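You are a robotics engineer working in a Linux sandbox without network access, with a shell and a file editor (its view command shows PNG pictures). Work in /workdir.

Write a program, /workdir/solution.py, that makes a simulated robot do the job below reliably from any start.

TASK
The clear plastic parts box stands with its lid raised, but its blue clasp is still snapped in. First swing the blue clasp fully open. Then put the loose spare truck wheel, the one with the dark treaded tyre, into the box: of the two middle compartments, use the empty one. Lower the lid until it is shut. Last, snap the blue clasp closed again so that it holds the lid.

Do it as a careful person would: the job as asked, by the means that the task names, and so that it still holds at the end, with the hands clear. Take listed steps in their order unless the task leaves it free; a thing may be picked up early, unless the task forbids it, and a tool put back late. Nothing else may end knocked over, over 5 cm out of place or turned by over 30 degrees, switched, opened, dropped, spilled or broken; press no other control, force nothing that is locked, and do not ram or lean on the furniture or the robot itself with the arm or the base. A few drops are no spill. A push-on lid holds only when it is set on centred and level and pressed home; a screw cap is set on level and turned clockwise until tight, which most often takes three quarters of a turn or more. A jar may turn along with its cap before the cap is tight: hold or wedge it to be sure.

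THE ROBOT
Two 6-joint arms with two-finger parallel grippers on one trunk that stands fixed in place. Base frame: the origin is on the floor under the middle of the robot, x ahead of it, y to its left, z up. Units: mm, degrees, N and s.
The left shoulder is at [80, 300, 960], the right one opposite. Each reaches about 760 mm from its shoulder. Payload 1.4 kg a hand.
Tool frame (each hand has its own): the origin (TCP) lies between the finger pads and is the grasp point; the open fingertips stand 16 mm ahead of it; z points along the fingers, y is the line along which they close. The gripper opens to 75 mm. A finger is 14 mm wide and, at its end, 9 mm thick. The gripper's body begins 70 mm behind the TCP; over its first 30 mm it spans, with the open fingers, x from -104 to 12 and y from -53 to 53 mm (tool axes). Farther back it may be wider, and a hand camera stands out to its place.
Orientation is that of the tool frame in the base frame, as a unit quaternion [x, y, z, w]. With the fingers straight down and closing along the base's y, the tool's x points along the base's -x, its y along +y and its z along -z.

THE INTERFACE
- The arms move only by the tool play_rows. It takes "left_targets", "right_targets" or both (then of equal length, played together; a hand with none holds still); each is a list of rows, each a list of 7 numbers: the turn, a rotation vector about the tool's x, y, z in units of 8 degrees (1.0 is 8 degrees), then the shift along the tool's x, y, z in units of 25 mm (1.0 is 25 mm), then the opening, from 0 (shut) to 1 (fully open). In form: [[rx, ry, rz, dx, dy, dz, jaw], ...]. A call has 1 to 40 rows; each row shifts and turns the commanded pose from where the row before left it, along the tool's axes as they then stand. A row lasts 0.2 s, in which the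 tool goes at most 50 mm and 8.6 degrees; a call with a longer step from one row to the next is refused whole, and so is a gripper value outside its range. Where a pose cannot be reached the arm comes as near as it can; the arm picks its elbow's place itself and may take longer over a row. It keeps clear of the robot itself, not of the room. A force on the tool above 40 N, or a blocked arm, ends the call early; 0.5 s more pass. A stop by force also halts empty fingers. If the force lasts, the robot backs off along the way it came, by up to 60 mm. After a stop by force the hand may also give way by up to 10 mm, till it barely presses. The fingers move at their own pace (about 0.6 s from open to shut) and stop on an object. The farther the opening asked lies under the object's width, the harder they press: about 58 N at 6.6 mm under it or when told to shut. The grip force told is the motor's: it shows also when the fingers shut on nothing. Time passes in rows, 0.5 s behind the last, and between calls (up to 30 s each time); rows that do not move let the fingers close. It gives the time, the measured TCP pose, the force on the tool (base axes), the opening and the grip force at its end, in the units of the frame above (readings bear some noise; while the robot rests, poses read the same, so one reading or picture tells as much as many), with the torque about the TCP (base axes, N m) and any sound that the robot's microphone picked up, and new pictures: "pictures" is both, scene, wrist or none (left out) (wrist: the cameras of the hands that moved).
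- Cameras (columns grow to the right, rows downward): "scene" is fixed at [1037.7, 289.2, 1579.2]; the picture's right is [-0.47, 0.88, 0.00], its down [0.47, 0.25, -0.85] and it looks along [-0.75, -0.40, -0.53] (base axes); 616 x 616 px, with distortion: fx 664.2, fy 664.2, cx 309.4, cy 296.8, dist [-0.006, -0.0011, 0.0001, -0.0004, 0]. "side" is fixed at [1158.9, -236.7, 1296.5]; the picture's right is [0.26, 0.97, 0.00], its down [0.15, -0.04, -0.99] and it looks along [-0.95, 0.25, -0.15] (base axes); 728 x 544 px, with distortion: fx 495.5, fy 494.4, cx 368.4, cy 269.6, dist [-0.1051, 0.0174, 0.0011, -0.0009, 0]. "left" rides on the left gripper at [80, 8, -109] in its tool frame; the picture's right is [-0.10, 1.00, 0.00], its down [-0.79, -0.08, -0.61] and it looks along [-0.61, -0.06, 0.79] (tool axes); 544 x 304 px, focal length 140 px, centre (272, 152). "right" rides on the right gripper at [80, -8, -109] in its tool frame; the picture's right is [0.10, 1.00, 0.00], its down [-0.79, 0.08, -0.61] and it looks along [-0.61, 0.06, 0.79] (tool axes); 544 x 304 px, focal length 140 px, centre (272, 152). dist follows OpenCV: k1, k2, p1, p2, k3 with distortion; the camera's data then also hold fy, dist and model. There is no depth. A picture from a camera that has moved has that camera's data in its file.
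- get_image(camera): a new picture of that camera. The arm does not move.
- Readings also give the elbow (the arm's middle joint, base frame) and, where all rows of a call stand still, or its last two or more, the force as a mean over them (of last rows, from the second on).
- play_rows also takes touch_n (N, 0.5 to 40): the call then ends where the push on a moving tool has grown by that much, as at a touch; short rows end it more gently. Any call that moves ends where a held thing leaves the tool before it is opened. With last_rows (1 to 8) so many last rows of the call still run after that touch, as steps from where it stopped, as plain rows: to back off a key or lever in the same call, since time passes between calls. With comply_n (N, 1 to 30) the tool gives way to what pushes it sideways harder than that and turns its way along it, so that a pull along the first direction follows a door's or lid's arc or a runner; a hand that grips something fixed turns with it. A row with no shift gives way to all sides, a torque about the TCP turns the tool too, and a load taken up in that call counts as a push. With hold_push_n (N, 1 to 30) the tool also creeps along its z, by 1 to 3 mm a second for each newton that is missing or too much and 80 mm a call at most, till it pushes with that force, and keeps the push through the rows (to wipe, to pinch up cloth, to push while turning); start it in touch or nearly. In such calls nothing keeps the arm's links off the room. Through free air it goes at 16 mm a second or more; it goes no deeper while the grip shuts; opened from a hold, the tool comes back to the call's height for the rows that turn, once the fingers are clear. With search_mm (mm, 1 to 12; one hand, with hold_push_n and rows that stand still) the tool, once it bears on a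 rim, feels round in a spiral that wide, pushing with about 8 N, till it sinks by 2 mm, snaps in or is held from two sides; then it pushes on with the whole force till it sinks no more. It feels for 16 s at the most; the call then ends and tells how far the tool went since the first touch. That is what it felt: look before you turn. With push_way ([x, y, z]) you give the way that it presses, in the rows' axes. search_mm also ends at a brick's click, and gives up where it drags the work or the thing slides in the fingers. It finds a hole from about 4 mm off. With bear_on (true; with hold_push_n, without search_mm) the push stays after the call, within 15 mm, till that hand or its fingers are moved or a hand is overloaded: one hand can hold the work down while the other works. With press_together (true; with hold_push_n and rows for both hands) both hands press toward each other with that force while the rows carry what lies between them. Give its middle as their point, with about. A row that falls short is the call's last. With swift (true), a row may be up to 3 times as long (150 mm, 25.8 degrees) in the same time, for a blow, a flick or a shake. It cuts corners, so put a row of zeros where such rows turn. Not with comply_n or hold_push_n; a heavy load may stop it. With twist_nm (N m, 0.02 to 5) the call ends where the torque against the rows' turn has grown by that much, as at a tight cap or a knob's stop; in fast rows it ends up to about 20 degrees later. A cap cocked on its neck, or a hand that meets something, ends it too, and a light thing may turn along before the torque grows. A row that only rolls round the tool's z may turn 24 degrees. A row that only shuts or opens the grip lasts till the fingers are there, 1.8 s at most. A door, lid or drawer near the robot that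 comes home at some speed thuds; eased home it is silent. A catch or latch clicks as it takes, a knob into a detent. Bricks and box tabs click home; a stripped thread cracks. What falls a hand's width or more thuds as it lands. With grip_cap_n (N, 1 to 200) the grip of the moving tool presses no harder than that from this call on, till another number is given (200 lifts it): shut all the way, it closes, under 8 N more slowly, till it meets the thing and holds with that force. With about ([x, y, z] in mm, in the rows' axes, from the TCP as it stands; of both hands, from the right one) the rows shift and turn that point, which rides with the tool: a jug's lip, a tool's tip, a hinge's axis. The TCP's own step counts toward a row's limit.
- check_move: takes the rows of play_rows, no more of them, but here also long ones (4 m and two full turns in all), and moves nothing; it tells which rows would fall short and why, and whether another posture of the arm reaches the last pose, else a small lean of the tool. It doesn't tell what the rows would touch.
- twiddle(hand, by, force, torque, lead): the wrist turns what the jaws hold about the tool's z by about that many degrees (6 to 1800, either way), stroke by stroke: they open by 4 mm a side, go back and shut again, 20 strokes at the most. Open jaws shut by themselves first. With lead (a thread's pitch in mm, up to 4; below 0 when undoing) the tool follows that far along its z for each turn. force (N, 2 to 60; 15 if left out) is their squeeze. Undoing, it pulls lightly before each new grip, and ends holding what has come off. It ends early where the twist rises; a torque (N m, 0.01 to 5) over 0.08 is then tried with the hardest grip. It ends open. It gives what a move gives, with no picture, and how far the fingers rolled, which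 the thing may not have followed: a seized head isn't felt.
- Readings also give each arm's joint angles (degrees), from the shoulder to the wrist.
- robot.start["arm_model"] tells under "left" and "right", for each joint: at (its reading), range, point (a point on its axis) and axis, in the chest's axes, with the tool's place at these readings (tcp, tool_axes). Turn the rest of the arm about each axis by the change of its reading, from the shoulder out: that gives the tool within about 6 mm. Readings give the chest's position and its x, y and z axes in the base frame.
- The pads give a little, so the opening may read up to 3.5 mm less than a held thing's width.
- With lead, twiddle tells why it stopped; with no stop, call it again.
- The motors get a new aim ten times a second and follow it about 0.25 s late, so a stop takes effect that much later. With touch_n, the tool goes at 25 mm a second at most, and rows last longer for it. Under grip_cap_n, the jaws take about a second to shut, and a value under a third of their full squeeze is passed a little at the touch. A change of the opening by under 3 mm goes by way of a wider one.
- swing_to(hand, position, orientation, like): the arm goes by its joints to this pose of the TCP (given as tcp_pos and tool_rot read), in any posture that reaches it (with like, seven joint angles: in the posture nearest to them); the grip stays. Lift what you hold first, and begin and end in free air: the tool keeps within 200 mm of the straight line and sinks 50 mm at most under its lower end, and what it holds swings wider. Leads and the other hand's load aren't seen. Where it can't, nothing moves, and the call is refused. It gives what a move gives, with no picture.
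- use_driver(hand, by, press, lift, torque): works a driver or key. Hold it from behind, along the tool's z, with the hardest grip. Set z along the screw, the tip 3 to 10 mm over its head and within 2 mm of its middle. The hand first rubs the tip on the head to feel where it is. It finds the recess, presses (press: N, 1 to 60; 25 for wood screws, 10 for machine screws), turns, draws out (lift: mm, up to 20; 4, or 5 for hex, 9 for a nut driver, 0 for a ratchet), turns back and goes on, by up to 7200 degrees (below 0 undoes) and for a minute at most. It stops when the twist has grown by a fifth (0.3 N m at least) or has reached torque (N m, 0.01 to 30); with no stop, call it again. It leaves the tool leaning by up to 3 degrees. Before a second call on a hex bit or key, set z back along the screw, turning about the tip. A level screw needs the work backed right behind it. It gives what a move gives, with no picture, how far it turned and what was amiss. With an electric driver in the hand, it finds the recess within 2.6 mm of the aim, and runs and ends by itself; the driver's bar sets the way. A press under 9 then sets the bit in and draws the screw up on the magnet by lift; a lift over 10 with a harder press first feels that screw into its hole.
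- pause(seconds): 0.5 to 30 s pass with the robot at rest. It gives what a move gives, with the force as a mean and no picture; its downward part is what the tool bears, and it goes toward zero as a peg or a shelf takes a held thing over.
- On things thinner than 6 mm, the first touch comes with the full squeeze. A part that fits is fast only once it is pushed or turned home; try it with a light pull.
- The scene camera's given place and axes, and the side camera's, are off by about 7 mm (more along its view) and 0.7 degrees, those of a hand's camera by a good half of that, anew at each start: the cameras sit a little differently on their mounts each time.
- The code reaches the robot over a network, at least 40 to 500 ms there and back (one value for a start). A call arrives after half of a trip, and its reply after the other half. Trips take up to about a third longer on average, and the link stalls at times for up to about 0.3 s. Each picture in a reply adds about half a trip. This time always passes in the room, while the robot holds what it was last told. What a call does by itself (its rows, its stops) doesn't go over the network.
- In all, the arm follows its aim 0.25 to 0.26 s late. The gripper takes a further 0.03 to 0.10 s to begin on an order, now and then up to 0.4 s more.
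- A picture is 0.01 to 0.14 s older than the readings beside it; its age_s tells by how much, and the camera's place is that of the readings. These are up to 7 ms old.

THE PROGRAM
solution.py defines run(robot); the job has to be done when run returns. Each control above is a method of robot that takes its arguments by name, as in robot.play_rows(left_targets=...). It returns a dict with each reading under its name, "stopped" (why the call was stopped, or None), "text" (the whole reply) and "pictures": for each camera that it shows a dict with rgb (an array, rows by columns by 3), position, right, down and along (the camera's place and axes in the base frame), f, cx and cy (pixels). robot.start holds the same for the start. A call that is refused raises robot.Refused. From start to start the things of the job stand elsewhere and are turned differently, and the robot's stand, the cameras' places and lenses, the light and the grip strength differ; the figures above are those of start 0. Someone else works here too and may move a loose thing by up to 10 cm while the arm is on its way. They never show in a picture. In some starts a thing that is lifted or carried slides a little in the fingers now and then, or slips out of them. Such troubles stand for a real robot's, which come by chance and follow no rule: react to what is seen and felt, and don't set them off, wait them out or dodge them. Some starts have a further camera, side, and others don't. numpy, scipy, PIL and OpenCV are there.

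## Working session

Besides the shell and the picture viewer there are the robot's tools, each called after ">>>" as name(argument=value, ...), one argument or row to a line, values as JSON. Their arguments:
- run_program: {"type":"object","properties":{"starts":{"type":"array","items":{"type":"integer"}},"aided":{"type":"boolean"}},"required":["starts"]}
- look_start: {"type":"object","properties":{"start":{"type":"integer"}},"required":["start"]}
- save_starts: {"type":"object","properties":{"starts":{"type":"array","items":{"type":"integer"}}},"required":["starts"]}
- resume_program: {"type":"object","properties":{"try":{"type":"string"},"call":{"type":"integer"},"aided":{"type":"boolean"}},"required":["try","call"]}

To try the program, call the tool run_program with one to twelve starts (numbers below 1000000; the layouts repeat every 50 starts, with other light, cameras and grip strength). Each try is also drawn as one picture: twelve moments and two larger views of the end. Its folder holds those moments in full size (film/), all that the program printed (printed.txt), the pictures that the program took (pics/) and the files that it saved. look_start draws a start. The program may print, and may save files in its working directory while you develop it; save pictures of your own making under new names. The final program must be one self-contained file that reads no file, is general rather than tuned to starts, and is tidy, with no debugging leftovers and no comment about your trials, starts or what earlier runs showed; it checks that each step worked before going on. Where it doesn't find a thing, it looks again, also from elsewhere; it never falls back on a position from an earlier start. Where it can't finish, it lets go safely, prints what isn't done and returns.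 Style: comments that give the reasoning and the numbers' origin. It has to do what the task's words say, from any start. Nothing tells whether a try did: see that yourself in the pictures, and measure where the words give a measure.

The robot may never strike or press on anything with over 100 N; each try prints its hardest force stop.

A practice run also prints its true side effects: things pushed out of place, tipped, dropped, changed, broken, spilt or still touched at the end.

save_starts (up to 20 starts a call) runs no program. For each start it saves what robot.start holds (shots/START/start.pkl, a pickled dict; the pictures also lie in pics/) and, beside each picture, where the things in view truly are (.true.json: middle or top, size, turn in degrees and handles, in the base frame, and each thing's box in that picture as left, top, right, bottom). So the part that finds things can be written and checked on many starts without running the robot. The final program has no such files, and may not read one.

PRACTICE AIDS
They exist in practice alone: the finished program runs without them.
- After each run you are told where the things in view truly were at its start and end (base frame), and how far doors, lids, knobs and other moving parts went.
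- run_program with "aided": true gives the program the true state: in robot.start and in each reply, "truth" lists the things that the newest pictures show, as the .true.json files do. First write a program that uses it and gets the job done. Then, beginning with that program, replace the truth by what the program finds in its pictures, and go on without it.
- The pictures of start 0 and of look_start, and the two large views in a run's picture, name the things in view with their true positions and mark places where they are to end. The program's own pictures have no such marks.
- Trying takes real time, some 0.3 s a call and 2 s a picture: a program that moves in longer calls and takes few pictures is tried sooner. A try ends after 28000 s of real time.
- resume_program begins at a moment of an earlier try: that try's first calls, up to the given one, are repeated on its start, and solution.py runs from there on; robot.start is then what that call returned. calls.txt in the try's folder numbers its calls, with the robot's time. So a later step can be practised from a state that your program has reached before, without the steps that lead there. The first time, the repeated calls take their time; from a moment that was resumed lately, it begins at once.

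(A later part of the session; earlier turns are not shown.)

```bash
cd /workdir; ls runs | tail -15; ls runs/024_start341 runs/024_start341/pics | head -120; cat runs/024_start341/printed.txt
```

```text
023_start1048
023_start2003
023_start3027
023_start5037
023_start8031
024_start303
024_start310
024_start316
024_start324
024_start329
024_start336
024_start340
024_start341
024_start345
024_start349
runs/024_start341:
calls.txt
film
film.png
pics
printed.txt
solution.py

runs/024_start341/pics:
000_left.json
000_left.png
000_right.json
000_right.png
000_scene.json
000_scene.png
000_side.json
000_side.png
007_scene.json
007_scene.png
008_side.json
008_side.png
011_left.json
011_left.png
029_left.json
029_left.png
044_left.json
044_left.png
057_left.json
057_left.png
061_scene.json
061_scene.png
062_side.json
062_side.png
065_left.json
065_left.png
082_left.json
082_left.png
086_scene.json
086_scene.png
087_side.json
087_side.png
090_left.json
090_left.png
106_left.json
106_left.png
109_scene.json
109_scene.png
110_side.json
110_side.png
112_left.json
112_left.png
115_left.json
115_left.png
117_left.json
117_left.png
128_left.json
128_left.png
138_left.json
138_left.png
142_right.json
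142_right.png
144_right.json
144_right.png
152_right.json
152_right.png
155_right.json
155_right.png
158_right.json
158_right.png
171_right.json
171_right.png
176_left.json
176_left.png
179_scene.json
179_scene.png
180_side.json
180_side.png
182_left.json
182_left.png
186_scene.json
186_scene.png
187_side.json
187_side.png
189_left.json
189_left.png
193_scene.json
193_scene.png
194_side.json
194_side.png
196_left.json
196_left.png
199_scene.json
199_scene.png
200_side.json
200_side.png
202_left.json
202_left.png
Trying to open the clasp: the left hand does not see the box.
Trying to open the clasp: the left hand does not see the box.
Trying to snap the clasp closed: the left hand does not see the box.
Trying to snap the clasp closed: the left hand does not see the box.
Trying to snap the clasp closed: the left hand does not see the box.
Trying to snap the clasp closed: the left hand does not see the box.
Trying to snap the clasp closed: the left hand does not see the box.
Not done: snap the clasp closed.
```

```bash
cd /workdir; cat solution.py | sed -n 1,520p
```

```text
"""Open the parts box's clasp, stow the spare wheel, lower the lid, snap the clasp shut.

Units are mm and degrees. Poses are 4x4 matrices.

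Box frame: origin on the bench under the middle of the box, u along the box
from the hinge to the clasp, v across it toward the clasp's side, z up.

The arms' readings are several mm and degrees off, more than a 22 mm clasp
allows. So each hand finds its own true pose by fitting the box's wireframe
in its camera, and every fine move is a correction of what that fit shows.
"""
from contextlib import suppress

import cv2
import numpy as np
from scipy.ndimage import map_coordinates
from scipy.optimize import least_squares
from scipy.spatial.transform import Rotation

# The box is 285 x 180 x 36 mm. These are the middle lines of its 2.4 mm rims.
RIM_U, RIM_V, RIM_Z, FOOT_Z = 141.3, 88.8, 35.0, 1.1
DIVIDER_U, DIVIDER_Z = 47.5, 34.3
FLOOR_Z = 3.5
HINGE = np.array([-144.0, 0.0, 37.0])
LID_LENGTH = 286.5
# The two middle compartments: their middles on the floor, and their inner size.
COMPARTMENTS = np.array([(0, 44.4, FLOOR_Z), (0, -44.4, FLOOR_Z)])
COMPARTMENT_SIZE = np.array([92.6, 86.4])
# The clasp is 22 mm wide and swings out by 70 degrees. Its parts, as ranges of
# u and z about its pivot when it is shut: the plate, the hook and the foot.
PIVOT = np.array([146.7, 50.0, 22.0])
CLASP_WIDTH, CLASP_OPEN = 22.0, 70.0
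CLASP_PARTS = [((5.8, 8.8), (-3, 22)), ((1.8, 8.8), (19, 22)), ((-2, 8.8), (-3, 3))]
# The wheel is 61 mm across and 27 mm thick.
WHEEL_RADIUS, WHEEL_HALF = 30.5, 13.5

rng = np.random.default_rng(0)


class Failed(Exception):
    """A step could not be brought about."""


# ---------------------------------------------------------------- geometry

def pose(position=(0, 0, 0), rotation=np.eye(3)):
    T = np.eye(4)
    T[:3, :3], T[:3, 3] = rotation, position
    return T


def turn(axis, degrees):
    return Rotation.from_euler(axis, degrees, degrees=True).as_matrix()


def inv(T):
    return pose(-T[:3, :3].T @ T[:3, 3], T[:3, :3].T)


def apply(T, points):
    """Points moved by one pose, or by each of a stack of poses."""
    points = np.asarray(points, float)
    if T.ndim == 2:
        return points @ T[:3, :3].T + T[:3, 3]
    return points @ T[:, :3, :3].transpose(0, 2, 1) + T[:, None, :3, 3]


def motion(steps):
    """Poses from rows of [shift, rotation vector]."""
    steps = np.asarray(steps, float)
    T = np.zeros(steps.shape[:-1] + (4, 4))
    T[..., :3, :3] = Rotation.from_rotvec(steps[..., 3:], degrees=True).as_matrix()
    T[..., :3, 3], T[..., 3, 3] = steps[..., :3], 1
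    return T


def step_of(T):
    return np.r_[T[:3, 3], Rotation.from_matrix(T[:3, :3]).as_rotvec(degrees=True)]


def unit(vectors):
    return vectors / np.maximum(np.linalg.norm(vectors, axis=-1, keepdims=True), 1e-9)


def heading(vector):
    return np.degrees(np.arctan2(vector[1], vector[0]))


def wrap(degrees):
    return (degrees + 180) % 360 - 180


def ramp(values, low, high):
    return np.clip((values - low) / (high - low), 0, 1)


def grid(*axes):
    return np.stack(np.meshgrid(*axes, indexing='ij'), -1).reshape(-1, len(axes))


def batched(rate, items):
    """rate(items), 500 at a time to keep the arrays small."""
    return np.concatenate([rate(items[first:first + 500]) for first in range(0, len(items), 500)])


def circle(angles):
    return np.stack([np.cos(angles), np.sin(angles), 0 * angles], -1)


class Wires:
    """Straight edges, sampled as points that each stand for a short stretch."""

    def __init__(self, edges, spacing=12.0):
        self.edges = np.array(edges, float)
        points, stretches = [], []
        for a, b in self.edges:
            n = max(2, int(np.linalg.norm(b - a) / spacing))
            points.append(a + (b - a) * (np.arange(n)[:, None] + 0.5) / n)
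            stretches.append(np.tile((b - a) / n, (n, 1)))
        self.points, self.stretches = np.vstack(points), np.vstack(stretches)


def tray_edges():
    U, V = RIM_U, RIM_V
    edges = [[(-U, 0, DIVIDER_Z), (U, 0, DIVIDER_Z)]]
    edges += [[(u, -V, DIVIDER_Z), (u, V, DIVIDER_Z)] for u in (-DIVIDER_U, DIVIDER_U)]
    for z in (FOOT_Z, RIM_Z):
        edges += [[(u, -V, z), (u, V, z)] for u in (-U, U)]
        edges += [[(-U, v, z), (U, v, z)] for v in (-V, V)]
    return edges


def lid_pose(angle):
    """The lid's frame: origin on the hinge, x along the lid, z out of its top."""
    return pose(HINGE, turn('y', -angle))


def clasp_pose(angle):
    return pose(PIVOT, turn('y', angle))


def lid_edges(angle):
    V, L = RIM_V, LID_LENGTH
    corners = apply(lid_pose(angle), [(20, V, 0), (L, V, 0), (L, -V, 0), (20, -V, 0)])
    return [corners[i:i + 2] for i in range(3)]


TRAY = Wires(tray_edges())
# Rings on the tyre's hull; its shoulders are rounded off by 3 mm.
TYRE = np.vstack([circle(np.radians(np.arange(0, 360, 5.0))) * radius + (0, 0, side * z)
                  for radius, z in ((WHEEL_RADIUS, 9), (WHEEL_RADIUS - 3, WHEEL_HALF)) for side in (-1, 1)])


# ------------------------------------------------------------------ vision

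def rim_lines(rgb):
    """An image in which the box's rims are bright lines, and where they can be.

    The rims are bluish and all behind them is warm or grey, so blue minus red
    shows them evenly, whether lit, glinting or overexposed. They are never
    dark, as the fingertips are.
    """
    grey = cv2.GaussianBlur(rgb.mean(2), (0, 0), 0.7)
    return cv2.GaussianBlur(rgb[..., 2] - rgb[..., 0], (0, 0), 0.6), grey > 0.33 * np.percentile(grey, 90)


def outline_lines(rgb):
    """An image in which the outlines of dark things are bright lines, scaled like the rims."""
    grey = cv2.GaussianBlur(rgb.mean(2), (0, 0), 0.6)
    grey *= 200 / np.percentile(grey, 90)
    dark = cv2.erode(grey, np.ones((5, 5))) < 90
    return np.hypot(*np.gradient(grey)) * dark / 5, dark


def profiles(image, pixels, normals, across, half):
    """An image's values along the normal through each pixel, averaged over `half` pixels to either side."""
    spots = (pixels[:, None, None] + normals[:, None, None] * across[:, None, None]
             + (normals[:, ::-1] * (1, -1))[:, None, None] * np.arange(-half, half + 1)[:, None])
    return map_coordinates(image, [spots[..., 1], spots[..., 0]], order=1, mode='nearest').mean(2)


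class View:
    """One picture with its camera, and the search for known edges in it."""

    DIRECTIONS = 12

    def __init__(self, picture, lines=rim_lines):
        self.rgb = picture['rgb'].astype(np.float32)
        self.height, self.width = self.rgb.shape[:2]
        axes = np.array([picture['right'], picture['down'], picture['along']]).T
        self.pose = pose(picture['position'], Rotation.from_matrix(axes).as_matrix())
        self.f = np.array([picture['f'], picture.get('fy', picture['f'])])
        self.centre = np.array([picture['cx'], picture['cy']])
        self.dist = np.array(picture.get('dist', np.zeros(5)), float)
        self.lines, self.valid = lines(self.rgb)
        self._ridges = {}

    def project(self, points):
        """Pixels of points given in the camera's frame; far outside if behind it."""
        depth = points[..., 2:]
        xy = np.where(depth > 10, points[..., :2] / np.maximum(depth, 10), 1e3)
        if self.dist.any():
            k1, k2, p1, p2, k3 = self.dist
            x, y = xy[..., 0], xy[..., 1]
            r = np.minimum(x * x + y * y, 1.5)
            g = 1 + r * (k1 + r * (k2 + r * k3))
            xy = np.stack([x * g + 2 * p1 * x * y + p2 * (r + 2 * x * x),
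                           y * g + p1 * (r + 2 * y * y) + 2 * p2 * x * y], -1)
        return xy * self.f + self.centre

    def ray(self, pixel):
        """The unit ray through a pixel, in the camera's frame."""
        ray = np.r_[(np.asarray(pixel, float) - self.centre) / self.f, 1.0]
        for _ in range(5):
            ray[:2] += (pixel - self.project(ray * 100)) / self.f
        return unit(ray)

    def inside(self, pixels, margin=3):
        return ((pixels >= margin) & (pixels < (self.width - margin, self.height - margin))).all(-1)

    def sample(self, image, points):
        """An image's values at points given in the camera's frame; 0 outside it."""
        pixels = self.project(points)
        return map_coordinates(image, [pixels[..., 1], pixels[..., 0]], order=1)

    def tints(self):
        """Log ratios of green and blue to red, and brightness, with the bright, neutral bench as 0, 0, 1."""
        rgb = cv2.GaussianBlur(self.rgb, (0, 0), 0.7)
        grey = rgb.mean(2)
        # The added 8 levels keep the grain of near-black pixels from passing for colour.
        ratios = np.log((rgb[..., 1:] + 8) / (rgb[..., :1] + 8))
        ratios -= np.median(ratios[grey > np.median(grey)], 0)
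        return ratios[..., 0], ratios[..., 1], grey / np.percentile(grey, 90)

    def ridges(self, blur):
        """Per line direction: how much each pixel looks like a rim (0 to 255)."""
        if not self._ridges:
            along, maps = np.arange(-4, 4.1, 0.5), []
            for angle in np.arange(self.DIRECTIONS) * np.pi / self.DIRECTIONS:
                t = np.array([np.cos(angle), np.sin(angle)])
                lines = []
                for side in (0, -3, 3):
                    xy = 8 + along[:, None] * t + side * np.array([-t[1], t[0]])
                    tent = np.maximum(0, 1 - abs(np.arange(17) - xy[:, :, None]))
                    kernel = np.float32(tent[:, 1].T @ tent[:, 0] / len(along))
                    lines.append(cv2.filter2D(self.lines, -1, kernel))
                # Rims stand 4 to 20 levels above both sides; the grain is about 1.
                maps.append(np.uint8(255 * self.valid * ramp(lines[0] - np.maximum(*lines[1:]), 0.7, 4.2)))
            self._ridges[0] = np.array(maps)
        if blur not in self._ridges:
            blurred = (cv2.GaussianBlur(np.float32(m), (0, 0), blur) for m in self._ridges[0])
            self._ridges[blur] = np.array([cv2.convertScaleAbs(m, alpha=blur) for m in blurred])
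        return self._ridges[blur]

    def trace(self, T, wires):
        """Where the wires lie in the picture: pixels, and pixel stretches."""
        pixels = self.project(apply(T, wires.points))
        return pixels, self.project(apply(T, wires.points + 0.1 * wires.stretches)) * 10 - pixels * 10

    def support(self, T, wires, blur=0):
        """Pixels of rim found along the wires at pose(s) T, and pixels of wire not hidden."""
        pixels, stretches = self.trace(T, wires)
        length = np.minimum(np.linalg.norm(stretches, axis=-1), 14) * self.inside(pixels)
        way = np.arctan2(stretches[..., 1], stretches[..., 0]) * self.DIRECTIONS / np.pi
        x, y = (np.rint(pixels[..., i].clip(0, n - 1)).astype(int)
                for i, n in enumerate((self.width, self.height)))
        found = self.ridges(blur)[np.rint(way).astype(int) % self.DIRECTIONS, y, x]
        return (found * length).sum(-1) / 255, (length * self.valid[y, x]).sum(-1)

    def worth(self, T, wires, blur):
        """The support for pose(s) T beyond that of chance lines, which cover up to 15% of any wire."""
        found, length = self.support(T, wires, blur)
        return found - 0.15 * length

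    def rim_points(self, T, wires, reach):
        """The nearest rim across each wire point: indices, pixels, normals and weights."""
        pixels, stretches = self.trace(T, wires)
        index = np.flatnonzero(self.inside(pixels, 5))
        pixels, stretches = pixels[index], stretches[index]
        normal = unit(stretches)[:, ::-1] * (-1, 1)
        across = np.arange(-reach - 2.5, reach + 2.6, 0.5)
        profile = profiles(self.lines, pixels, normal, across, 3)
        left, middle, right, across = profile[:, :-10], profile[:, 5:-5], profile[:, 10:], across[5:-5]
        bump, clear = middle - (left + right) / 2, middle - np.maximum(left, right)
        best = np.argmax(np.minimum(bump, 4 + 0.3 * bump) * (clear > 0.5) * np.exp(-0.5 * (across / reach) ** 2), 1)
        rows, k = np.arange(len(index)), best.clip(1, len(across) - 2)
        a, b, c = (bump[rows, k + d] for d in (-1, 0, 1))
        offset = across[k] + 0.5 * np.clip(0.5 * (a - c) / np.minimum(a - 2 * b + c, -1e-3), -1, 1)
        good = (clear[rows, k] > 1.5) & (k == best)
        weight = np.sqrt(np.minimum(np.linalg.norm(stretches, axis=1), 7) / 7)
        return index[good], (pixels + normal * offset[:, None])[good], normal[good], weight[good]

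    def polish(self, place, spread, start, wires, reaches):
        """Least squares on the rims. place(x) is the box in the camera; x has the prior 0 +- spread."""
        x, covariance = start.copy(), np.diag(spread ** 2)
        nudges = np.vstack([np.zeros(6), 0.01 * np.eye(6)])
        for reach in reaches:
            index, pixels, normal, weight = self.rim_points(place(x), wires, reach)
            for _ in range(3):
                misses = ((self.project(apply(place(x + nudges), wires.points[index])) - pixels) * normal).sum(-1)
                slope = (misses[1:] - misses[0]).T / 0.01
                # Rim points are good to 0.4 px; far ones are other lines and count little.
                w = (weight / 0.4) ** 2 / (1 + (misses[0] / (0.22 * reach)) ** 2)
                covariance = np.linalg.inv(slope.T * w @ slope + np.diag(spread ** -2.0))
                x -= covariance @ (slope.T * w @ misses[0] + x / spread ** 2)
        return x, covariance

    def fit(self, place, spread, wires):
        """The best x for place(x): a coarse-to-fine search over the prior, then a polish."""
        spread = np.asarray(spread, float)
        coarse = Wires(wires.edges, 24.0)

        def worth(x, wires, blur):
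            return self.worth(place(x), wires, blur) - 4 * ((x / spread) ** 2).sum(-1)

        xs = rng.normal(size=(5000, 6)) * spread
        for blur, keep, shake in ((4, 60, 0.3), (2.5, 30, 0.15), (1.5, 6, 0)):
            xs = xs[np.argsort(-batched(lambda x: worth(x, coarse, blur), xs))[:keep]]
            if shake:
                xs = np.vstack([xs, np.repeat(xs, 40, 0) + rng.normal(size=(40 * keep, 6)) * spread * shake])
        fits = [self.polish(place, spread, x, wires, (5, 4, 3, 2, 2)) for x in [np.zeros(6), *xs]]
        x, covariance = max(fits, key=lambda fit: worth(fit[0], wires, 0))
        found, length = self.support(place(x), wires)
        return x, covariance, found, found / max(length, 1)


# The outline of the left hand's fingers as its camera sees them, as chains of
# tool-frame points with the jaws shut (triangulated from pictures at several
# openings). The right hand is its mirror image.
FINGER_OUTLINES = {
    -1: [[(6.9, -2.7, 13.4), (3.9, -9.3, -8.0), (7.8, -23.9, -54.4), (6.8, -24.9, -62.0), (-16.6, -19.4, -65.6)],
         [(-3.5, 0.9, 14.8), (-55.2, -2.8, -40.1)]],
    +1: [[(7.1, 3.1, 13.4), (6.1, 8.2, -10.9), (10.8, 20.6, -52.7), (5.6, 24.5, -59.2)],
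         [(-4.8, -0.1, 14.5), (-44.3, 2.3, -29.8)], [(7.4, -29.9, -64.2), (5.3, 4.1, -62.7)]]}


def finger_wires(side, opening):
    mirror = (1, 1 if side == 'left' else -1, 1)
    edges = []
    for sign, chains in FINGER_OUTLINES.items():
        for chain in chains:
            chain = (np.array(chain) + (0, sign * opening / 2, 0)) * mirror
            edges += list(zip(chain[:-1], chain[1:]))
    return Wires(edges, 4.0)


def search_box(view):
    """The box's pose in the camera and the share of its rims that show, with no guess to start from.

    Each teal patch may be the clasp. Behind it the box is tried at all headings
    and at all bench heights that the arms could work on.
    """
    green, blue, _ = view.tints()
    # The clasp's log ratios are 0.3 to 0.8 in green and 0.5 to 1.1 in blue; pure blue things have less green.
    teal = (green > 0.25) & (blue > 0.38) & (green > 0.4 * blue + 0.04)
    count, _, stats, centres = cv2.connectedComponentsWithStats(np.uint8(teal))
    coarse, tries = Wires(tray_edges(), 24.0), []
    for patch in range(1, count):
        ray = view.pose[:3, :3] @ view.ray(centres[patch])
        for height in np.arange(780, 1000, 12):
            distance = (height - view.pose[2, 3]) / min(ray[2], -0.01)
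            place = view.pose[:3, 3] + ray * distance
            # The clasp shows 100 to 700 square mm, and lies within the arms' reach.
            area = stats[patch, cv2.CC_STAT_AREA] * (distance / view.f[0]) ** 2
            if distance > 0 and 40 < area < 1500 and 200 < place[0] < 800 and abs(place[1]) < 600:
                turns = motion([(*place, 0, 0, yaw) for yaw in np.arange(0, 360, 2.0)])
                tries.append(inv(view.pose) @ turns @ pose(-PIVOT - (6, 0, 10)))
    if not tries:
        return np.eye(4), 0.0
    tries = np.vstack(tries)
    best = tries[np.argmax(batched(lambda poses: view.worth(poses, coarse, 2.5), tries))]
    x, _, found, share = view.fit(lambda x: best @ motion(x), (6, 6, 8, 1, 1, 1.5), TRAY)
    return best @ motion(x), share * (found > 200)


def lid_angle(sights, low=2.5, high=105):
    """The lid's angle from pairs of a view and the box in it, and the pixels of edge that speak for it.

    A shut lid's edges are one with the rims, so the search starts above that.
    """
    angles = np.arange(max(low, 2.5), high, 0.5)
    lids = np.array([lid_pose(angle) @ inv(lid_pose(0)) for angle in angles])
    found, length = np.sum([view.support(box @ lids, Wires(lid_edges(0)), 1) for view, box in sights], 0)
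    # Chance lines cover up to a tenth of any wire.
    best = np.argmax(found - 0.1 * length)
    return angles[best], found[best] - 0.1 * length[best]


def clasp_angle(view, box, expected):
    """The angle at which the clasp's outline best fits the bluish pixels, and how well (up to 1)."""
    zoom, size = 4, 200
    corner = view.project(apply(box, PIVOT + (10, 0, 8))) - size / zoom / 2
    bluish = np.float32(ramp(view.tints()[1], 0.05, 0.35))
    seen = cv2.warpAffine(bluish, np.c_[np.eye(2), -corner] * zoom, (size, size))
    angles = np.arange(0, CLASP_OPEN + 1, 2)
    outlines = np.zeros((len(angles), size, size), np.float32)
    for angle, outline in zip(angles, outlines):
        for us, zs in CLASP_PARTS:
            corners = apply(box @ clasp_pose(angle), grid(us, (-CLASP_WIDTH / 2, CLASP_WIDTH / 2), zs))
            pixels = np.int32(np.rint((view.project(corners) - corner) * zoom))
            cv2.fillConvexPoly(outline, cv2.convexHull(pixels), 1)
    swept = cv2.dilate(outlines.max(0), np.ones((5 * zoom + 1, 5 * zoom + 1)))

    def edges(image):
        # Only edges near the clasp's way count, since blue things may lie behind it.
        return (image - cv2.GaussianBlur(image, (0, 0), 3 * zoom)) * swept

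    # The box's fit is good to half a pixel, so the outline may shift by that much.
    scores = np.array([cv2.matchTemplate(edges(seen), edges(cv2.GaussianBlur(outline, (0, 0), zoom))[2:-2, 2:-2],
                                         cv2.TM_CCORR_NORMED).max() for outline in outlines])
    # A clear picture favours the true angle by 0.25 or more; only a doubtful one yields to what is expected.
    best = np.argmax(scores + 0.12 * (abs(angles - expected) <= 10))
    return angles[best], scores[best]


def clutter(view, box, middle):
    """How much small, dark detail a compartment's floor shows; glints and shadows are broad or bright."""
    points = middle + grid(np.arange(-34, 35), np.arange(-31, 32), [4])
    floor = view.sample(view.tints()[2], apply(box, points)).reshape(69, 63)
    dents = cv2.morphologyEx(floor, cv2.MORPH_BLACKHAT, np.ones((15, 15))) / np.maximum(floor.mean(), 0.1)
    return np.percentile(cv2.morphologyEx(dents, cv2.MORPH_OPEN, np.ones((3, 3))), 98)


def search_wheel(view, camera, places):
    """At which of the `places` the wheel's middle is, if it lies flat, and a score up to 1.

    `camera` is the camera's pose in the frame of the places. The wheel shows
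    a grey-blue face on a dark tread, with the bright bench all round it.
    """
    green, blue, grey = view.tints()
    face = ramp(blue, 0.08, 0.2) * ramp(blue, 0.85, 0.65) * ramp(green, 0.42, 0.3) * ramp(grey, 0.12, 0.22)
    solid = np.maximum(ramp(blue, 0.12, 0.26), ramp(grey, 0.65, 0.35))
    angles = np.radians(np.arange(7.5, 360, 15))
    # The outline is the upper shoulder on the far side and the lower one on the near side.
    heights = -np.sign(np.cos(angles))[:, None] * (0, 0, WHEEL_HALF - 2)

    def rate(places, band):
        toward = camera[:3, 3] - places
        ring = circle(np.arctan2(toward[:, 1], toward[:, 0])[:, None] + angles)

        def mean(image, points):
            return view.sample(image, apply(inv(camera), places[:, None] + points)).mean(1)

        top = mean(face, ring * np.resize((8, 16, 22), 24)[:, None] + (0, 0, WHEEL_HALF))
        inner = mean(solid, ring * (WHEEL_RADIUS - band) + heights)
        outer = mean(1 - solid, ring * (WHEEL_RADIUS + band) + heights)
        return top * inner * outer, inner + outer + 0.3 * top

    best = places[np.argmax(batched(lambda some: rate(some, 8)[0], places))]
    near = best + grid(np.arange(-9, 10), np.arange(-9, 10), [0])
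    best = near[np.argmax(sum(rate(near, band)[1] for band in (1.5, 3, 5)))]
    return best, rate(best[None], 6)[0][0]


def fit_wheel(sights, guess, spread):
    """The wheel's pose, and the share of its outline that shows, from pairs of a view and the guess's frame in it.

    The outline's size gives the distance to 2 mm, whatever the arm's error.
    Red is the colour in which both tread and face are darkest against the bench.
    """
    reds = [cv2.GaussianBlur(view.rgb[..., 0], (0, 0), 0.7) for view, _ in sights]
    reds = [red / np.percentile(red, 90) for red in reds]
    normals = circle(np.radians(np.arange(0, 360, 7.5)))[:, :2]
    x, spread = np.zeros(6), np.array(spread, float)

    def outlines(x):
        hulls = [view.project(apply(frame @ guess @ motion(x), TYRE)) for view, frame in sights]
        return np.array([pixels[np.argmax(pixels @ normals.T, 0)] for pixels in hulls])

    def misses(x):
        return ((outlines(x) - edge) * normals).sum(-1)[found]

    for reach in (7, 4, 2.5, 2):
        across = np.arange(-reach - 2, reach + 2.1, 0.25)
        profile = np.array([profiles(red, outline, normals, across, 2) for red, outline in zip(reds, outlines(x))])
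        # An edge rises within 2 px, from dark to bright. The black fingers hide the outline.
        inside, outside = profile[..., :-16], profile[..., 16:]
        rise = (profile[..., 12:-4] - profile[..., 4:-12]) * (inside < 0.7 * outside) * (outside > 0.35)
        best = rise.argmax(-1)
        found = (rise.max(-1) > 0.08) & (best > 0) & (best < rise.shape[-1] - 1)
        edge = outlines(x) + normals * across[8:-8][best, None]
        x = least_squares(lambda x: np.r_[misses(x) / 0.7, x / spread], x, loss='soft_l1', x_scale=spread).x
    return guess @ motion(x), (abs(misses(x)) < 1).sum() / found.size


def fit_fallen_wheel(sights, place):
    """The pose of a wheel near a place in the box frame, where it may lie on other things or lean any way.

    One outline leaves open whether it leans toward the camera or away; several do not.
    """
    steps = np.arange(-60, 61, 4)
    places = grid(place[0] + steps, place[1] + steps, [25])
    # Its middle is where the cameras' rays to it come closest.
    weights, pull = 0.01 * np.eye(3), 0.01 * np.array([*place[:2], 25])
    for view, box in sights:
        seen, score = search_wheel(view, inv(box), places)
        ray = unit(seen - inv(box)[:3, 3])
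        across = score ** 2 * (np.eye(3) - np.outer(ray, ray))
        weights, pull = weights + across, pull + across @ seen
    middle = np.linalg.solve(weights, pull)
    # It may lie flat, lean on a wall, or stand on its tread.
    ways = circle(np.radians(np.arange(0, 360, 30)))
    tilts = [np.zeros(3), *35 * ways[::2], *90 * ways[:6]]
    fits = [fit_wheel(sights, motion([*middle, *tilt]), (10, 10, 10, 20, 20, 0.1)) for tilt in tilts]

    def worth(fit):
        # A wrong tilt may fit nearly as well, but it then reaches down through the bench.
        wheel, share = fit
        return share + 0.05 * min(apply(wheel, TYRE)[:, 2].min() + 1, 0) + 0.05 * abs(wheel[2, 2])

    wheel, share = max(fits, key=worth)
    # Either face may be up; the upper one is to be the wheel's +z.
    return wheel @ pose(rotation=turn('x', 180 * (wheel[2, 2] < 0))), share


# -------------------------------------------------------------------- arms

SIDES = ('left', 'right')
OPEN_JAW = 75.0
```

```bash
cd /workdir; cat solution.py | sed -n 520,1000p
```

```text
def hand_axes(yaw, pitch, roll=0.0):
    """Tool axes with the fingers leaning `pitch` from straight down toward `yaw`."""
    return turn('z', yaw) @ turn('y', 180 - pitch) @ turn('z', roll)


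def between(a, b, shift, spin):
    """Poses on the straight way from a to b, at most `shift` mm and `spin` degrees apart."""
    move, rotation = b[:3, 3] - a[:3, 3], step_of(inv(a) @ b)[3:]
    n = int(np.ceil(max(np.linalg.norm(move) / shift, np.linalg.norm(rotation) / spin, 1e-3)))
    return [pose(a[:3, 3] + move * k / n, a[:3, :3] @ motion(np.r_[0, 0, 0, rotation * k / n])[:3, :3])
            for k in range(1, n + 1)]


def slopes(move):
    """How a pose that is the identity at x = 0 moves with each of six inputs."""
    return np.array([step_of(move(x)) for x in 0.01 * np.eye(6)]).T / 0.01


class Chain:
    """An arm's kinematics, to pick poses and ways that its joints can take."""

    def __init__(self, start, side):
        model = start['arm_model'][side]
        chest = pose(start['chest position'], np.array(start['chest axes']).T)
        self.used = [i for i, axis in enumerate(model['axis']) if any(axis)]
        self.axes = unit(np.array(model['axis'])[self.used] @ chest[:3, :3].T)
        self.points = apply(chest, model['point'])[self.used]
        self.rest = np.array(model['at'])[self.used]
        self.low, self.high = np.array(model['range'])[self.used].T
        self.tool = chest @ pose(model['tcp'], Rotation.from_matrix(np.array(model['tool_axes']).T).as_matrix())
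        self.base = self.points[0]
        self.wrist = apply(inv(self.tool), self.points[3])
        self.span = np.linalg.norm(np.diff(self.points[1:4], axis=0), axis=1).sum()

    def forward(self, joints):
        """The tool's pose, and each joint's axis and place."""
        turns = Rotation.from_rotvec(self.axes * (joints - self.rest)[:, None], degrees=True).as_matrix()
        T, axes, points = np.eye(4), [], []
        for R, axis, point in zip(turns, self.axes, self.points):
            axes.append(T[:3, :3] @ axis)
            points.append(apply(T, point))
            T = T @ pose(point - R @ point, R)
        return T @ self.tool, np.array(axes), np.array(points)

    def solve(self, goal):
        """Joints for a pose, and the degrees left to the nearest limit (below 0: out of reach)."""
        joints = self.rest.copy()
        joints[0] += self.axes[0, 2] * wrap(heading(goal[:3, 3] - self.base) - heading(self.tool[:3, 3] - self.base))
        for _ in range(25):
            T, axes, points = self.forward(joints)
            # A radian counts as 200 mm, the length of the hand.
            miss = np.r_[goal[:3, 3] - T[:3, 3], 200 * np.radians(step_of(goal @ inv(T))[3:])]
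            if np.linalg.norm(miss) < 0.1:
                return joints, min((joints - self.low).min(), (self.high - joints).min())
            J = np.vstack([np.cross(axes, T[:3, 3] - points).T, 200 * axes.T])
            change = np.degrees(np.linalg.solve(J.T @ J + 30 * np.eye(6), J.T @ miss))
            joints = joints + change * min(1, 25 / abs(change).max())
        return joints, -np.linalg.norm(miss)

    def too_far(self, tool):
        """A quick test, good to 20 mm: whether the wrist would lie beyond the upper arm's and forearm's span."""
        return np.linalg.norm(apply(tool, self.wrist) - self.points[1]) > self.span + 20

    def outward(self, tool, distance):
        """A pose moved level, straight away from the shoulder."""
        return pose(distance * unit((tool[:3, 3] - self.base) * (1, 1, 0))) @ tool

    def bent(self, tool):
        """The pose, drawn in if need be. The elbow is straight at 14 degrees, and flops within 12 of that."""
        for _ in range(10):
            if self.solve(tool)[0][2] > 26:
                break
            tool = self.outward(tool, -2)
        return tool


class Belief:
    """The box's pose and the arms' reading errors, kept in a Kalman filter.

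    The state is the box's shift and heading in its own frame and, for each arm,
    the offsets of its six joints and a small further motion of the tool.
    """

    JOINTS = {'left': slice(4, 10), 'right': slice(16, 22)}
    TOOLS = {'left': slice(10, 16), 'right': slice(22, 28)}

    def __init__(self):
        self.box = None
        self.offsets = {side: np.zeros(6) for side in SIDES}
        self.rests = {side: np.eye(4) for side in SIDES}
        # The tool is 2 to 6 degrees off but only some mm, so the wrist's joints are off the most.
        arm = [0.7, 0.7, 0.9, 2.0, 2.0, 2.0] + [3.0] * 3 + [0.7] * 3
        self.covariance = np.diag([0.0] * 4 + 2 * arm) ** 2

    def restart(self, box):
        """Begin anew from a fixed camera's find; 7 mm and 0.7 degrees at a metre make some 15 mm."""
        self.box = pose(box[:3, 3], turn('z', heading(box[:3, 0])))
        self.covariance[:4], self.covariance[:, :4] = 0, 0
        self.covariance[:4, :4] = np.diag([15.0, 15.0, 10.0, 1.5]) ** 2

    @staticmethod
    def slide(shift):
        """The covariance of the box sliding by about `shift` mm, and turning about its far end by as much."""
        return np.diag([shift, shift, 0, shift / 4] + [0] * 24) ** 2

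    def doubt(self, shift):
        self.covariance += self.slide(shift)

    def observe(self, arm, view, slides):
        """Fit the box in a hand's picture and learn from it. False if it is not there.

        `slides` are the distances by which the box may have slid, the likeliest first.
        """
        side, tool = arm.side, self.TOOLS[arm.side]
        # Play and sag change with the posture: by some 3 mm and 0.8 degrees where the joints turn by 50.
        change = min(1 + arm.turned_since_look() / 25, 5)
        self.covariance[tool, tool] += np.diag([change] * 3 + [change / 4] * 3) ** 2
        # H turns a change of the state into the box's motion as the tool sees it.
        in_tool = inv(arm.pose) @ self.box
        H = np.zeros((6, 28))
        H[:, :4] = slopes(lambda x: in_tool @ motion(x) @ inv(in_tool))[:, (0, 1, 2, 5)]
        H[:, self.JOINTS[side]] = -slopes(lambda x: inv(arm.error) @ arm.error_at(arm.joints, x))
        H[:, tool] = -np.eye(6)
        fits, widen = [], 1.3
        for rank, shift in enumerate(slides):
            prior = self.covariance + self.slide(shift)
            if rank:
                # The play in a joint may also have gone over to its other side.
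                prior[tool, tool] += np.diag([5.0] * 3 + [1.3] * 3) ** 2
            root = np.linalg.cholesky(H @ prior @ H.T)
            x, left, found, share = view.fit(lambda x: inv(arm.mount) @ motion(x @ root.T) @ in_tool, [widen] * 6, TRAY)
            # Half or more of the rims show, a little less through the shut lid. A wider search must do better.
            if found > 200 and share > (0.5 if rank else 0.4):
                fits.append((found * 0.93 ** rank - 3 * x @ x, prior, root @ x, root @ left @ root.T / widen ** 2))
        if not fits:
            return False
        _, prior, seen, left = max(fits, key=lambda fit: fit[0])
        expected = H @ prior @ H.T
        gain = prior @ H.T @ np.linalg.inv(expected)
        change = gain @ seen
        self.covariance = prior - gain @ (expected - left) @ gain.T
        self.box = self.box @ pose(change[:3], turn('z', change[3]))
        for name in SIDES:
            self.offsets[name] += change[self.JOINTS[name]]
            self.rests[name] = self.rests[name] @ motion(change[self.TOOLS[name]])
        # What the linear update leaves over goes to this tool, so that the fit holds exactly.
        # It is built anew from its step: rounding errors would else triple with every look.
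        self.rests[side] = motion(step_of(self.rests[side] @ inv(arm.pose) @ self.box @ inv(motion(seen) @ in_tool)))
        return True


class Arm:
    """One arm. Goals are true poses in the base frame; the belief turns them into readings."""

    def __init__(self, robot, side, belief):
        self.robot, self.side, self.belief = robot, side, belief
        self.sign = 1 if side == 'left' else -1
        self.chain = Chain(robot.start, side)
        self.heard = ''
        self.take(robot.start)
        self.aim, self.jaw, self.joints_at_look = self.read.copy(), OPEN_JAW, self.joints
        # The camera sits some 4 mm off its given place in the tool; the empty fingers' outline shows by how much.
        view = View(robot.start['pictures'][side], outline_lines)
        self.given_mount = inv(self.read) @ view.pose
        x, _, _, share = view.fit(lambda x: inv(self.given_mount) @ motion(x), (4, 3, 4, 0.3, 0.3, 0.3),
                                  finger_wires(side, self.opening))
        self.mount = inv(motion(x * (share > 0.5))) @ self.given_mount

    def take(self, reply):
        side = self.side
        self.read = pose(reply[side + '_tcp_pos'], Rotation.from_quat(reply[side + '_tool_rot']).as_matrix())
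        self.opening = reply[side + '_gripper_width']
        self.joints = np.array(reply[side + '_joint angles'])[self.chain.used]
        self.heard += str(reply.get('heard') or '')

    def error_at(self, joints, change=0):
        """The motion from the tool's read pose to its true one."""
        true = self.chain.forward(joints + self.belief.offsets[self.side] + change)[0]
        return inv(self.chain.forward(joints)[0]) @ true @ self.belief.rests[self.side]

    @property
    def error(self):
        return self.error_at(self.joints)

    @property
    def pose(self):
        return self.read @ self.error

    @property
    def camera(self):
        return self.pose @ self.mount

    def solve(self, goal):
        """The joints' readings at a goal, and the degrees left to the nearest limit."""
        joints, margin = self.chain.solve(goal @ inv(self.belief.rests[self.side]))
        return joints - self.belief.offsets[self.side], margin

    def play(self, aims, jaw=None, **options):
        """Send the aim along these poses."""
        self.jaw = self.jaw if jaw is None else jaw
        aims = [self.chain.bent(aim) for aim in aims]
        for first in range(0, len(aims), 40):
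            rows = []
            for before, aim in zip([self.aim] + aims[first:], aims[first:first + 40]):
                step = step_of(inv(before) @ aim)
                rows.append([*(step[3:] / 8).tolist(), *(step[:3] / 25).tolist(), self.jaw / OPEN_JAW])
            try:
                reply = self.robot.play_rows(**{self.side + '_targets': rows}, **options)
            except self.robot.Refused as refusal:
                raise Failed(f'a move was refused ({refusal})') from refusal
            self.take(reply)
            remarks = [reply[key] for key in reply if key.startswith(self.side + ' hand')]
            if reply['stopped'] or remarks:
                # After a stop, or a row that fell short, the robot's aim is where the tool is.
                self.aim = self.read.copy()
                raise Failed(f'the {self.side} arm stopped ({reply["stopped"] or remarks[0]})')
            self.aim = aim

    def steer(self, readings, speed, jaw):
        aims = [self.aim]
        for reading in readings:
            aims += between(aims[-1], reading, speed, min(7.0, speed / 1.5))
        self.play(aims[1:], jaw)

    def reading_at(self, goal):
        return goal @ inv(self.error_at(self.solve(goal)[0]))

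    def follow(self, goals, speed=25.0, jaw=None):
        """Straight from goal to goal, `speed` mm a row."""
        self.steer([self.reading_at(goal) for goal in goals], speed, jaw)

    def travel(self, goal, jaw=None):
        """Through free air by the joints, so that no limit is met on the way."""
        start, end = self.chain.solve(self.aim)[0], self.solve(goal)[0]
        n = int(abs(end - start).max() / 3.5) + 2
        eased = (1 - np.cos(np.linspace(0, np.pi, n + 1)[1:])) / 2
        self.steer([self.chain.forward(start + (end - start) * s)[0] for s in eased], 40.0, jaw)

    def grip(self, jaw, force=200, rows=4):
        self.play([self.aim] * rows, jaw, grip_cap_n=force)

    def nudge(self, shift, speed=8.0):
        """Shift the aim, keeping whatever lead it has over the soft joints."""
        self.play(between(self.aim, pose(shift) @ self.aim, speed, 7.0))

    def settle(self, goal, tolerance=1.0, tries=5, speed=8.0):
        """Work off the few mm by which friction leaves the tool short of a goal."""
        for _ in range(tries):
            miss = goal[:3, 3] - self.pose[:3, 3]
            if np.linalg.norm(miss) < tolerance:
                break
            self.nudge(miss * min(0.9, 8 / np.linalg.norm(miss)), speed)

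    def turned_since_look(self):
        before, self.joints_at_look = self.joints_at_look, self.joints
        return np.linalg.norm(self.joints - before)

    def view(self):
        view = View(self.robot.get_image(camera=self.side)['pictures'][self.side])
        # The arm creeps by up to a mm after its last reading; the picture tells where it is now.
        self.read = view.pose @ inv(self.given_mount)
        return view


# ---------------------------------------------------------------- planning

# In tool axes: the middle of the fingertips, their corner on the side away
# from the camera, and the spot between the pads that meets the tyre.
TIP, TIP_CORNER, GRASP = np.array([(1, 0, 14.0), (-5, 0, 14.5), (1, 0, 10.5)])
CAMERA, CAMERA_RADIUS = np.array([80.0, 0, -109]), 24.0
# The jaws let the wheel go 3 mm a side wider than it is.
RELEASE_JAW = 2 * WHEEL_RADIUS + 6
# Room for 4 mm of error a side, yet narrow enough for a compartment's diagonal.
FALLEN_JAW = 2 * WHEEL_RADIUS + 8
# Free bench in front of the box, as far in from the edge as both arms reach: the wheel's middle, 2 mm up.
RELAYS = np.array([(200, v, WHEEL_HALF + 2) for v in (-85, -70, -55)])
# The wheel's middle while it is carried: its underside is then 26 mm over the rims.
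CARRY_Z = 76.0
# The same for a wheel that may be tilted, and the height at which the fingers pass over one on the rims.
FALLEN_Z = 102.0
# Wide enough for the lid to lie loose between the fingers when they dip most.
FORK_JAW = 28.0
# Degrees kept from the joints' limits, since the readings are that much off.
JOINT_MARGIN = 3
# The mm of stretch that an arm is to keep in reserve: enough for all errors if it can be had, else less.
SPARES = (25, 15, 5)


def holding(point, yaw, pitch, spot=GRASP):
    """The tool's pose that puts a spot of the fingers on a point."""
    return pose(point, hand_axes(yaw, pitch)) @ pose(-spot)


def at_height(tool, z):
    """The pose moved up or down till the spot between the pads is at z."""
    return pose((0, 0, z - apply(tool, GRASP)[2])) @ tool


def hand_points(jaw):
    """The fingers' outer edges and the front of the gripper's body, in tool axes."""
    edges = [[(7, 3, 14.5), (7, 9, -9.5)], [(7, 9, -9.5), (9, 24, -55)], [(-5, 2, 14.5), (-55, 3, -40)]]
    finger = np.vstack([Wires(edges, 5.0).points, np.array(edges)[:, 0]]) + (0, jaw / 2, 0)
    return np.vstack([finger, finger * (1, -1, 1), grid((-104, -45, 12), (-53, 0, 53), (-70, -100))])


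def clearance(tools, jaw, lid):
    """For tool poses in the box frame: the least gap from the hand to walls, clasp, lid and bench."""
    points = apply(np.array(tools), np.vstack([hand_points(jaw), CAMERA]))

    def gap(points, low, high):
        return np.linalg.norm(np.maximum(np.maximum(low - points, points - high), 0), axis=-1)

    gaps = [gap(points, np.minimum(*edge) - (1.2, 1.2, 36), np.maximum(*edge) + 1.2)
            for edge in tray_edges() if edge[0][2] > FOOT_Z]
    gaps.append(gap(points, PIVOT - (4, 11, 8), PIVOT + (24, 11, 22)))
    gaps.append(gap(apply(inv(lid_pose(lid)), points), np.array([0, -90, -2]), (295, 90, 2)))
    gaps = np.minimum(np.min(gaps, 0), points[..., 2] + 1)
    gaps[:, -1] -= CAMERA_RADIUS
    return gaps.min(1)


def closing_clearance(tools, jaw, lid):
    """The least gap while the jaws close on the wheel; 0 if a wall would get between finger and tyre."""
    # Steps of 2 mm a side cannot skip a 2.4 mm wall.
    return np.min([clearance(tools, width, lid) for width in np.arange(jaw, 2 * WHEEL_RADIUS - 5, -4)], 0)


def release_point(compartment, yaw, pitch, spot, lid):
    """The cost of letting the wheel go into a compartment with the hand held so, and the best point for it.

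    Wheel and fingers should both stay 7 mm from the walls, and must stay 5.
    Where that is not to be had low down, the wheel is let go a little higher.
    """
    offsets = grid(np.arange(-10, 11, 2.5), np.arange(-7.5, 8, 2.5), np.arange(4, 23, 3.0))
    points = compartment + offsets + (0, 0, WHEEL_HALF)
    room = (COMPARTMENT_SIZE / 2 - WHEEL_RADIUS - abs(offsets[:, :2])).min(1)
    tools = motion(np.c_[points, 0 * points]) @ holding((0, 0, 0), yaw, pitch, spot)
    gaps = np.minimum(clearance(tools, RELEASE_JAW, lid), room)
    costs = offsets[:, 2] - 4 * np.minimum(gaps, 7) + 100 * (gaps < 5)
    return costs.min(), points[costs.argmin()]


def hand_turns(bearing):
    """All kinds of tool axes that point down or away from an arm's shoulder, and how far each is from the plainest."""
    angles = grid(np.arange(-60, 61, 15), np.arange(0, 46, 5), np.arange(-90, 91, 10))
    axes = [pose(rotation=hand_axes(bearing + swerve, pitch, roll)) for swerve, pitch, roll in angles]
    return np.array(axes), abs(angles) @ (0.01, 0.03, 0.01)


def stands(wheel):
    """Whether a wheel is more than 60 degrees off flat."""
    return wheel[2, 2] < 0.5


def fallen_grasps(wheel, bearing, lid):
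    """Costs and poses of the grasps of a fallen wheel that touch nothing else."""
    turns, costs = hand_turns(bearing)
    axial = abs(turns[:, :3, 1] @ wheel[:3, 2])
    if stands(wheel):
        # Across the faces, high up, where no wall is near. The pads turn it by up to 20 degrees.
        way, offsets, fitting = unit((0, 0, 1) - wheel[2, 2] * wheel[:3, 2]), (15, 18), axial > 0.94
        costs = costs + 40 * (1 - axial)
    else:
        # Across a level diameter, within 9 degrees. Between walls only the upper half of the tread may be free.
        way, offsets, fitting = wheel[:3, 2], (0, 3, 6, 9), np.maximum(axial, abs(turns[:, 2, 1])) < 0.15
    grasps = []
    for offset in offsets if fitting.any() else ():
        tools = pose(wheel[:3, 3] + offset * way) @ turns[fitting] @ pose(-GRASP)
        gaps = closing_clearance(tools, FALLEN_JAW, lid)
        grasps += zip((costs[fitting] + 0.4 * offset - np.minimum(gaps, 5))[gaps > 0], tools[gaps > 0])
    return grasps


def layings(held, point, bearing, lid):
    """Costs and tool poses for laying down a wheel whose pose in the tool is `held`; let go, it tips flat."""
    turns, costs = hand_turns(bearing)
    tools = turns @ pose(-held[:3, 3])
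    tilts = np.arccos(abs(turns[:, 2, :3] @ held[:3, 2]).clip(0, 1))
    tools[:, :3, 3] += point
    tools[:, 2, 3] += WHEEL_RADIUS * np.sin(tilts) + WHEEL_HALF * (np.cos(tilts) - 1)
    # A wheel 61 by 27 tips back onto its face from up to 66 degrees.
    good = (tilts < np.radians(55)) & (batched(lambda some: clearance(some, OPEN_JAW, lid), tools) > 4)
    return list(zip((costs + 5 * tilts)[good], tools[good]))


def lower_tip_at(point, yaw, slant):
    """The tool's pose with the jaws one above the other, dipping by `slant`, and the lower one's tip at a point."""
    return pose(point, hand_axes(yaw, 90 - slant, -90)) @ pose((0, -FORK_JAW / 2, -15))


def fork(angle):
    """The tool's pose, in the box frame, with the lid's side edge lying on the lower finger.

    At the top the fingers lie flat along the lid, which the wrist reaches best,
    and their tips are 24 mm in from the edge. Lower down they dip toward the
    box by up to 40 degrees, to keep the hand off the bench, and are 17 mm in.
    """
    slant = np.interp(angle, (18, 50, 80), (40, 15, 0))
    depth = np.interp(angle, (18, 50), (17, 24))
    tip = (255, 90 - depth, -1.2 - depth * np.tan(np.radians(slant)))
    return lid_pose(angle) @ lower_tip_at(tip, np.interp(angle, (35, 75), (-90, -105)), slant)


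def wedge(depth, height):
    """The end of the fork's way: the lower tip `depth` mm in from the side wall and `height` over the rim."""
    return lower_tip_at((111, 90 - depth, 36 + height), -90, 40)


# ----------------------------------------------------------------- the job

# Where the right hand comes and goes, in the box frame: on the robot's side,
# clear of the raised lid, with the box in view.
GATE = pose((0, 190, 170), hand_axes(-95, 40))
# Where the left hand waits, short of the bench; the right one waits opposite.
PARK = np.array([280, 430, 1030])
# Beyond this pitch the hand's camera would dip below the bench at the clasp.
STEEPEST = 56


class Job:
    """The four steps. Each first looks how things stand, so it can be taken up again after a mishap."""

    def __init__(self, robot):
        self.robot = robot
        self.belief = Belief()
        self.left, self.right = self.arms = [Arm(robot, side, self.belief) for side in SIDES]
        self.working = list(self.arms)
        self.sights = []
        self.lid = None
        self.compartment = None
        self.retrying = False

    def attempt(self, name, step):
        """Do a step. After a mishap, take the hands away, find the box afresh and try again."""
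        for count in range(5):
            self.retrying = count > 0
            try:
                if not self.sights:
                    self.find_box()
                step()
                return True
            except Failed as mishap:
                print(f'Trying to {name}: {mishap}.')
                self.clear_hands()
                self.sights = []
        return False

    # -- places

    def in_box(self, arm):
        return inv(self.belief.box) @ arm.pose

    def reaches(self, arm, tools, spare):
        """Whether the arm reaches poses given in the box frame, with some mm of stretch to spare."""
        goals = (arm.chain.outward(self.belief.box @ tool, spare) for tool in tools)
        return all(not arm.chain.too_far(goal) and arm.solve(goal)[1] > JOINT_MARGIN for goal in goals)

    def bearing(self, arm, point):
        """The heading, in the box frame, from an arm's shoulder to a point."""
        return heading(point - apply(inv(self.belief.box), arm.chain.base))

    def park(self, arm):
        """Up and out to the arm's own side, out of the other arm's and the cameras' way."""
        if arm not in self.working:
            return
        if self.belief.box is None:
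            # Up and straight back first: the hand may stand right beside the raised lid.
            raised = pose((0, 0, 60)) @ arm.pose
            arm.follow([raised, pose((PARK[0] - raised[0, 3], 0, 0)) @ raised])
        else:
            u, v, z = self.in_box(arm)[:3, 3]
            if z < CARRY_Z:
                arm.nudge((0, 0, CARRY_Z + 10 - z))
            if arm is self.right and np.hypot(u, v) < 400 and v < 170:
                arm.travel(self.belief.box @ GATE)
        arm.travel(pose(PARK * (1, arm.sign, 1), hand_axes(30 * arm.sign, 25)), OPEN_JAW)
        self.working.remove(arm)

    def call(self, arm):
```

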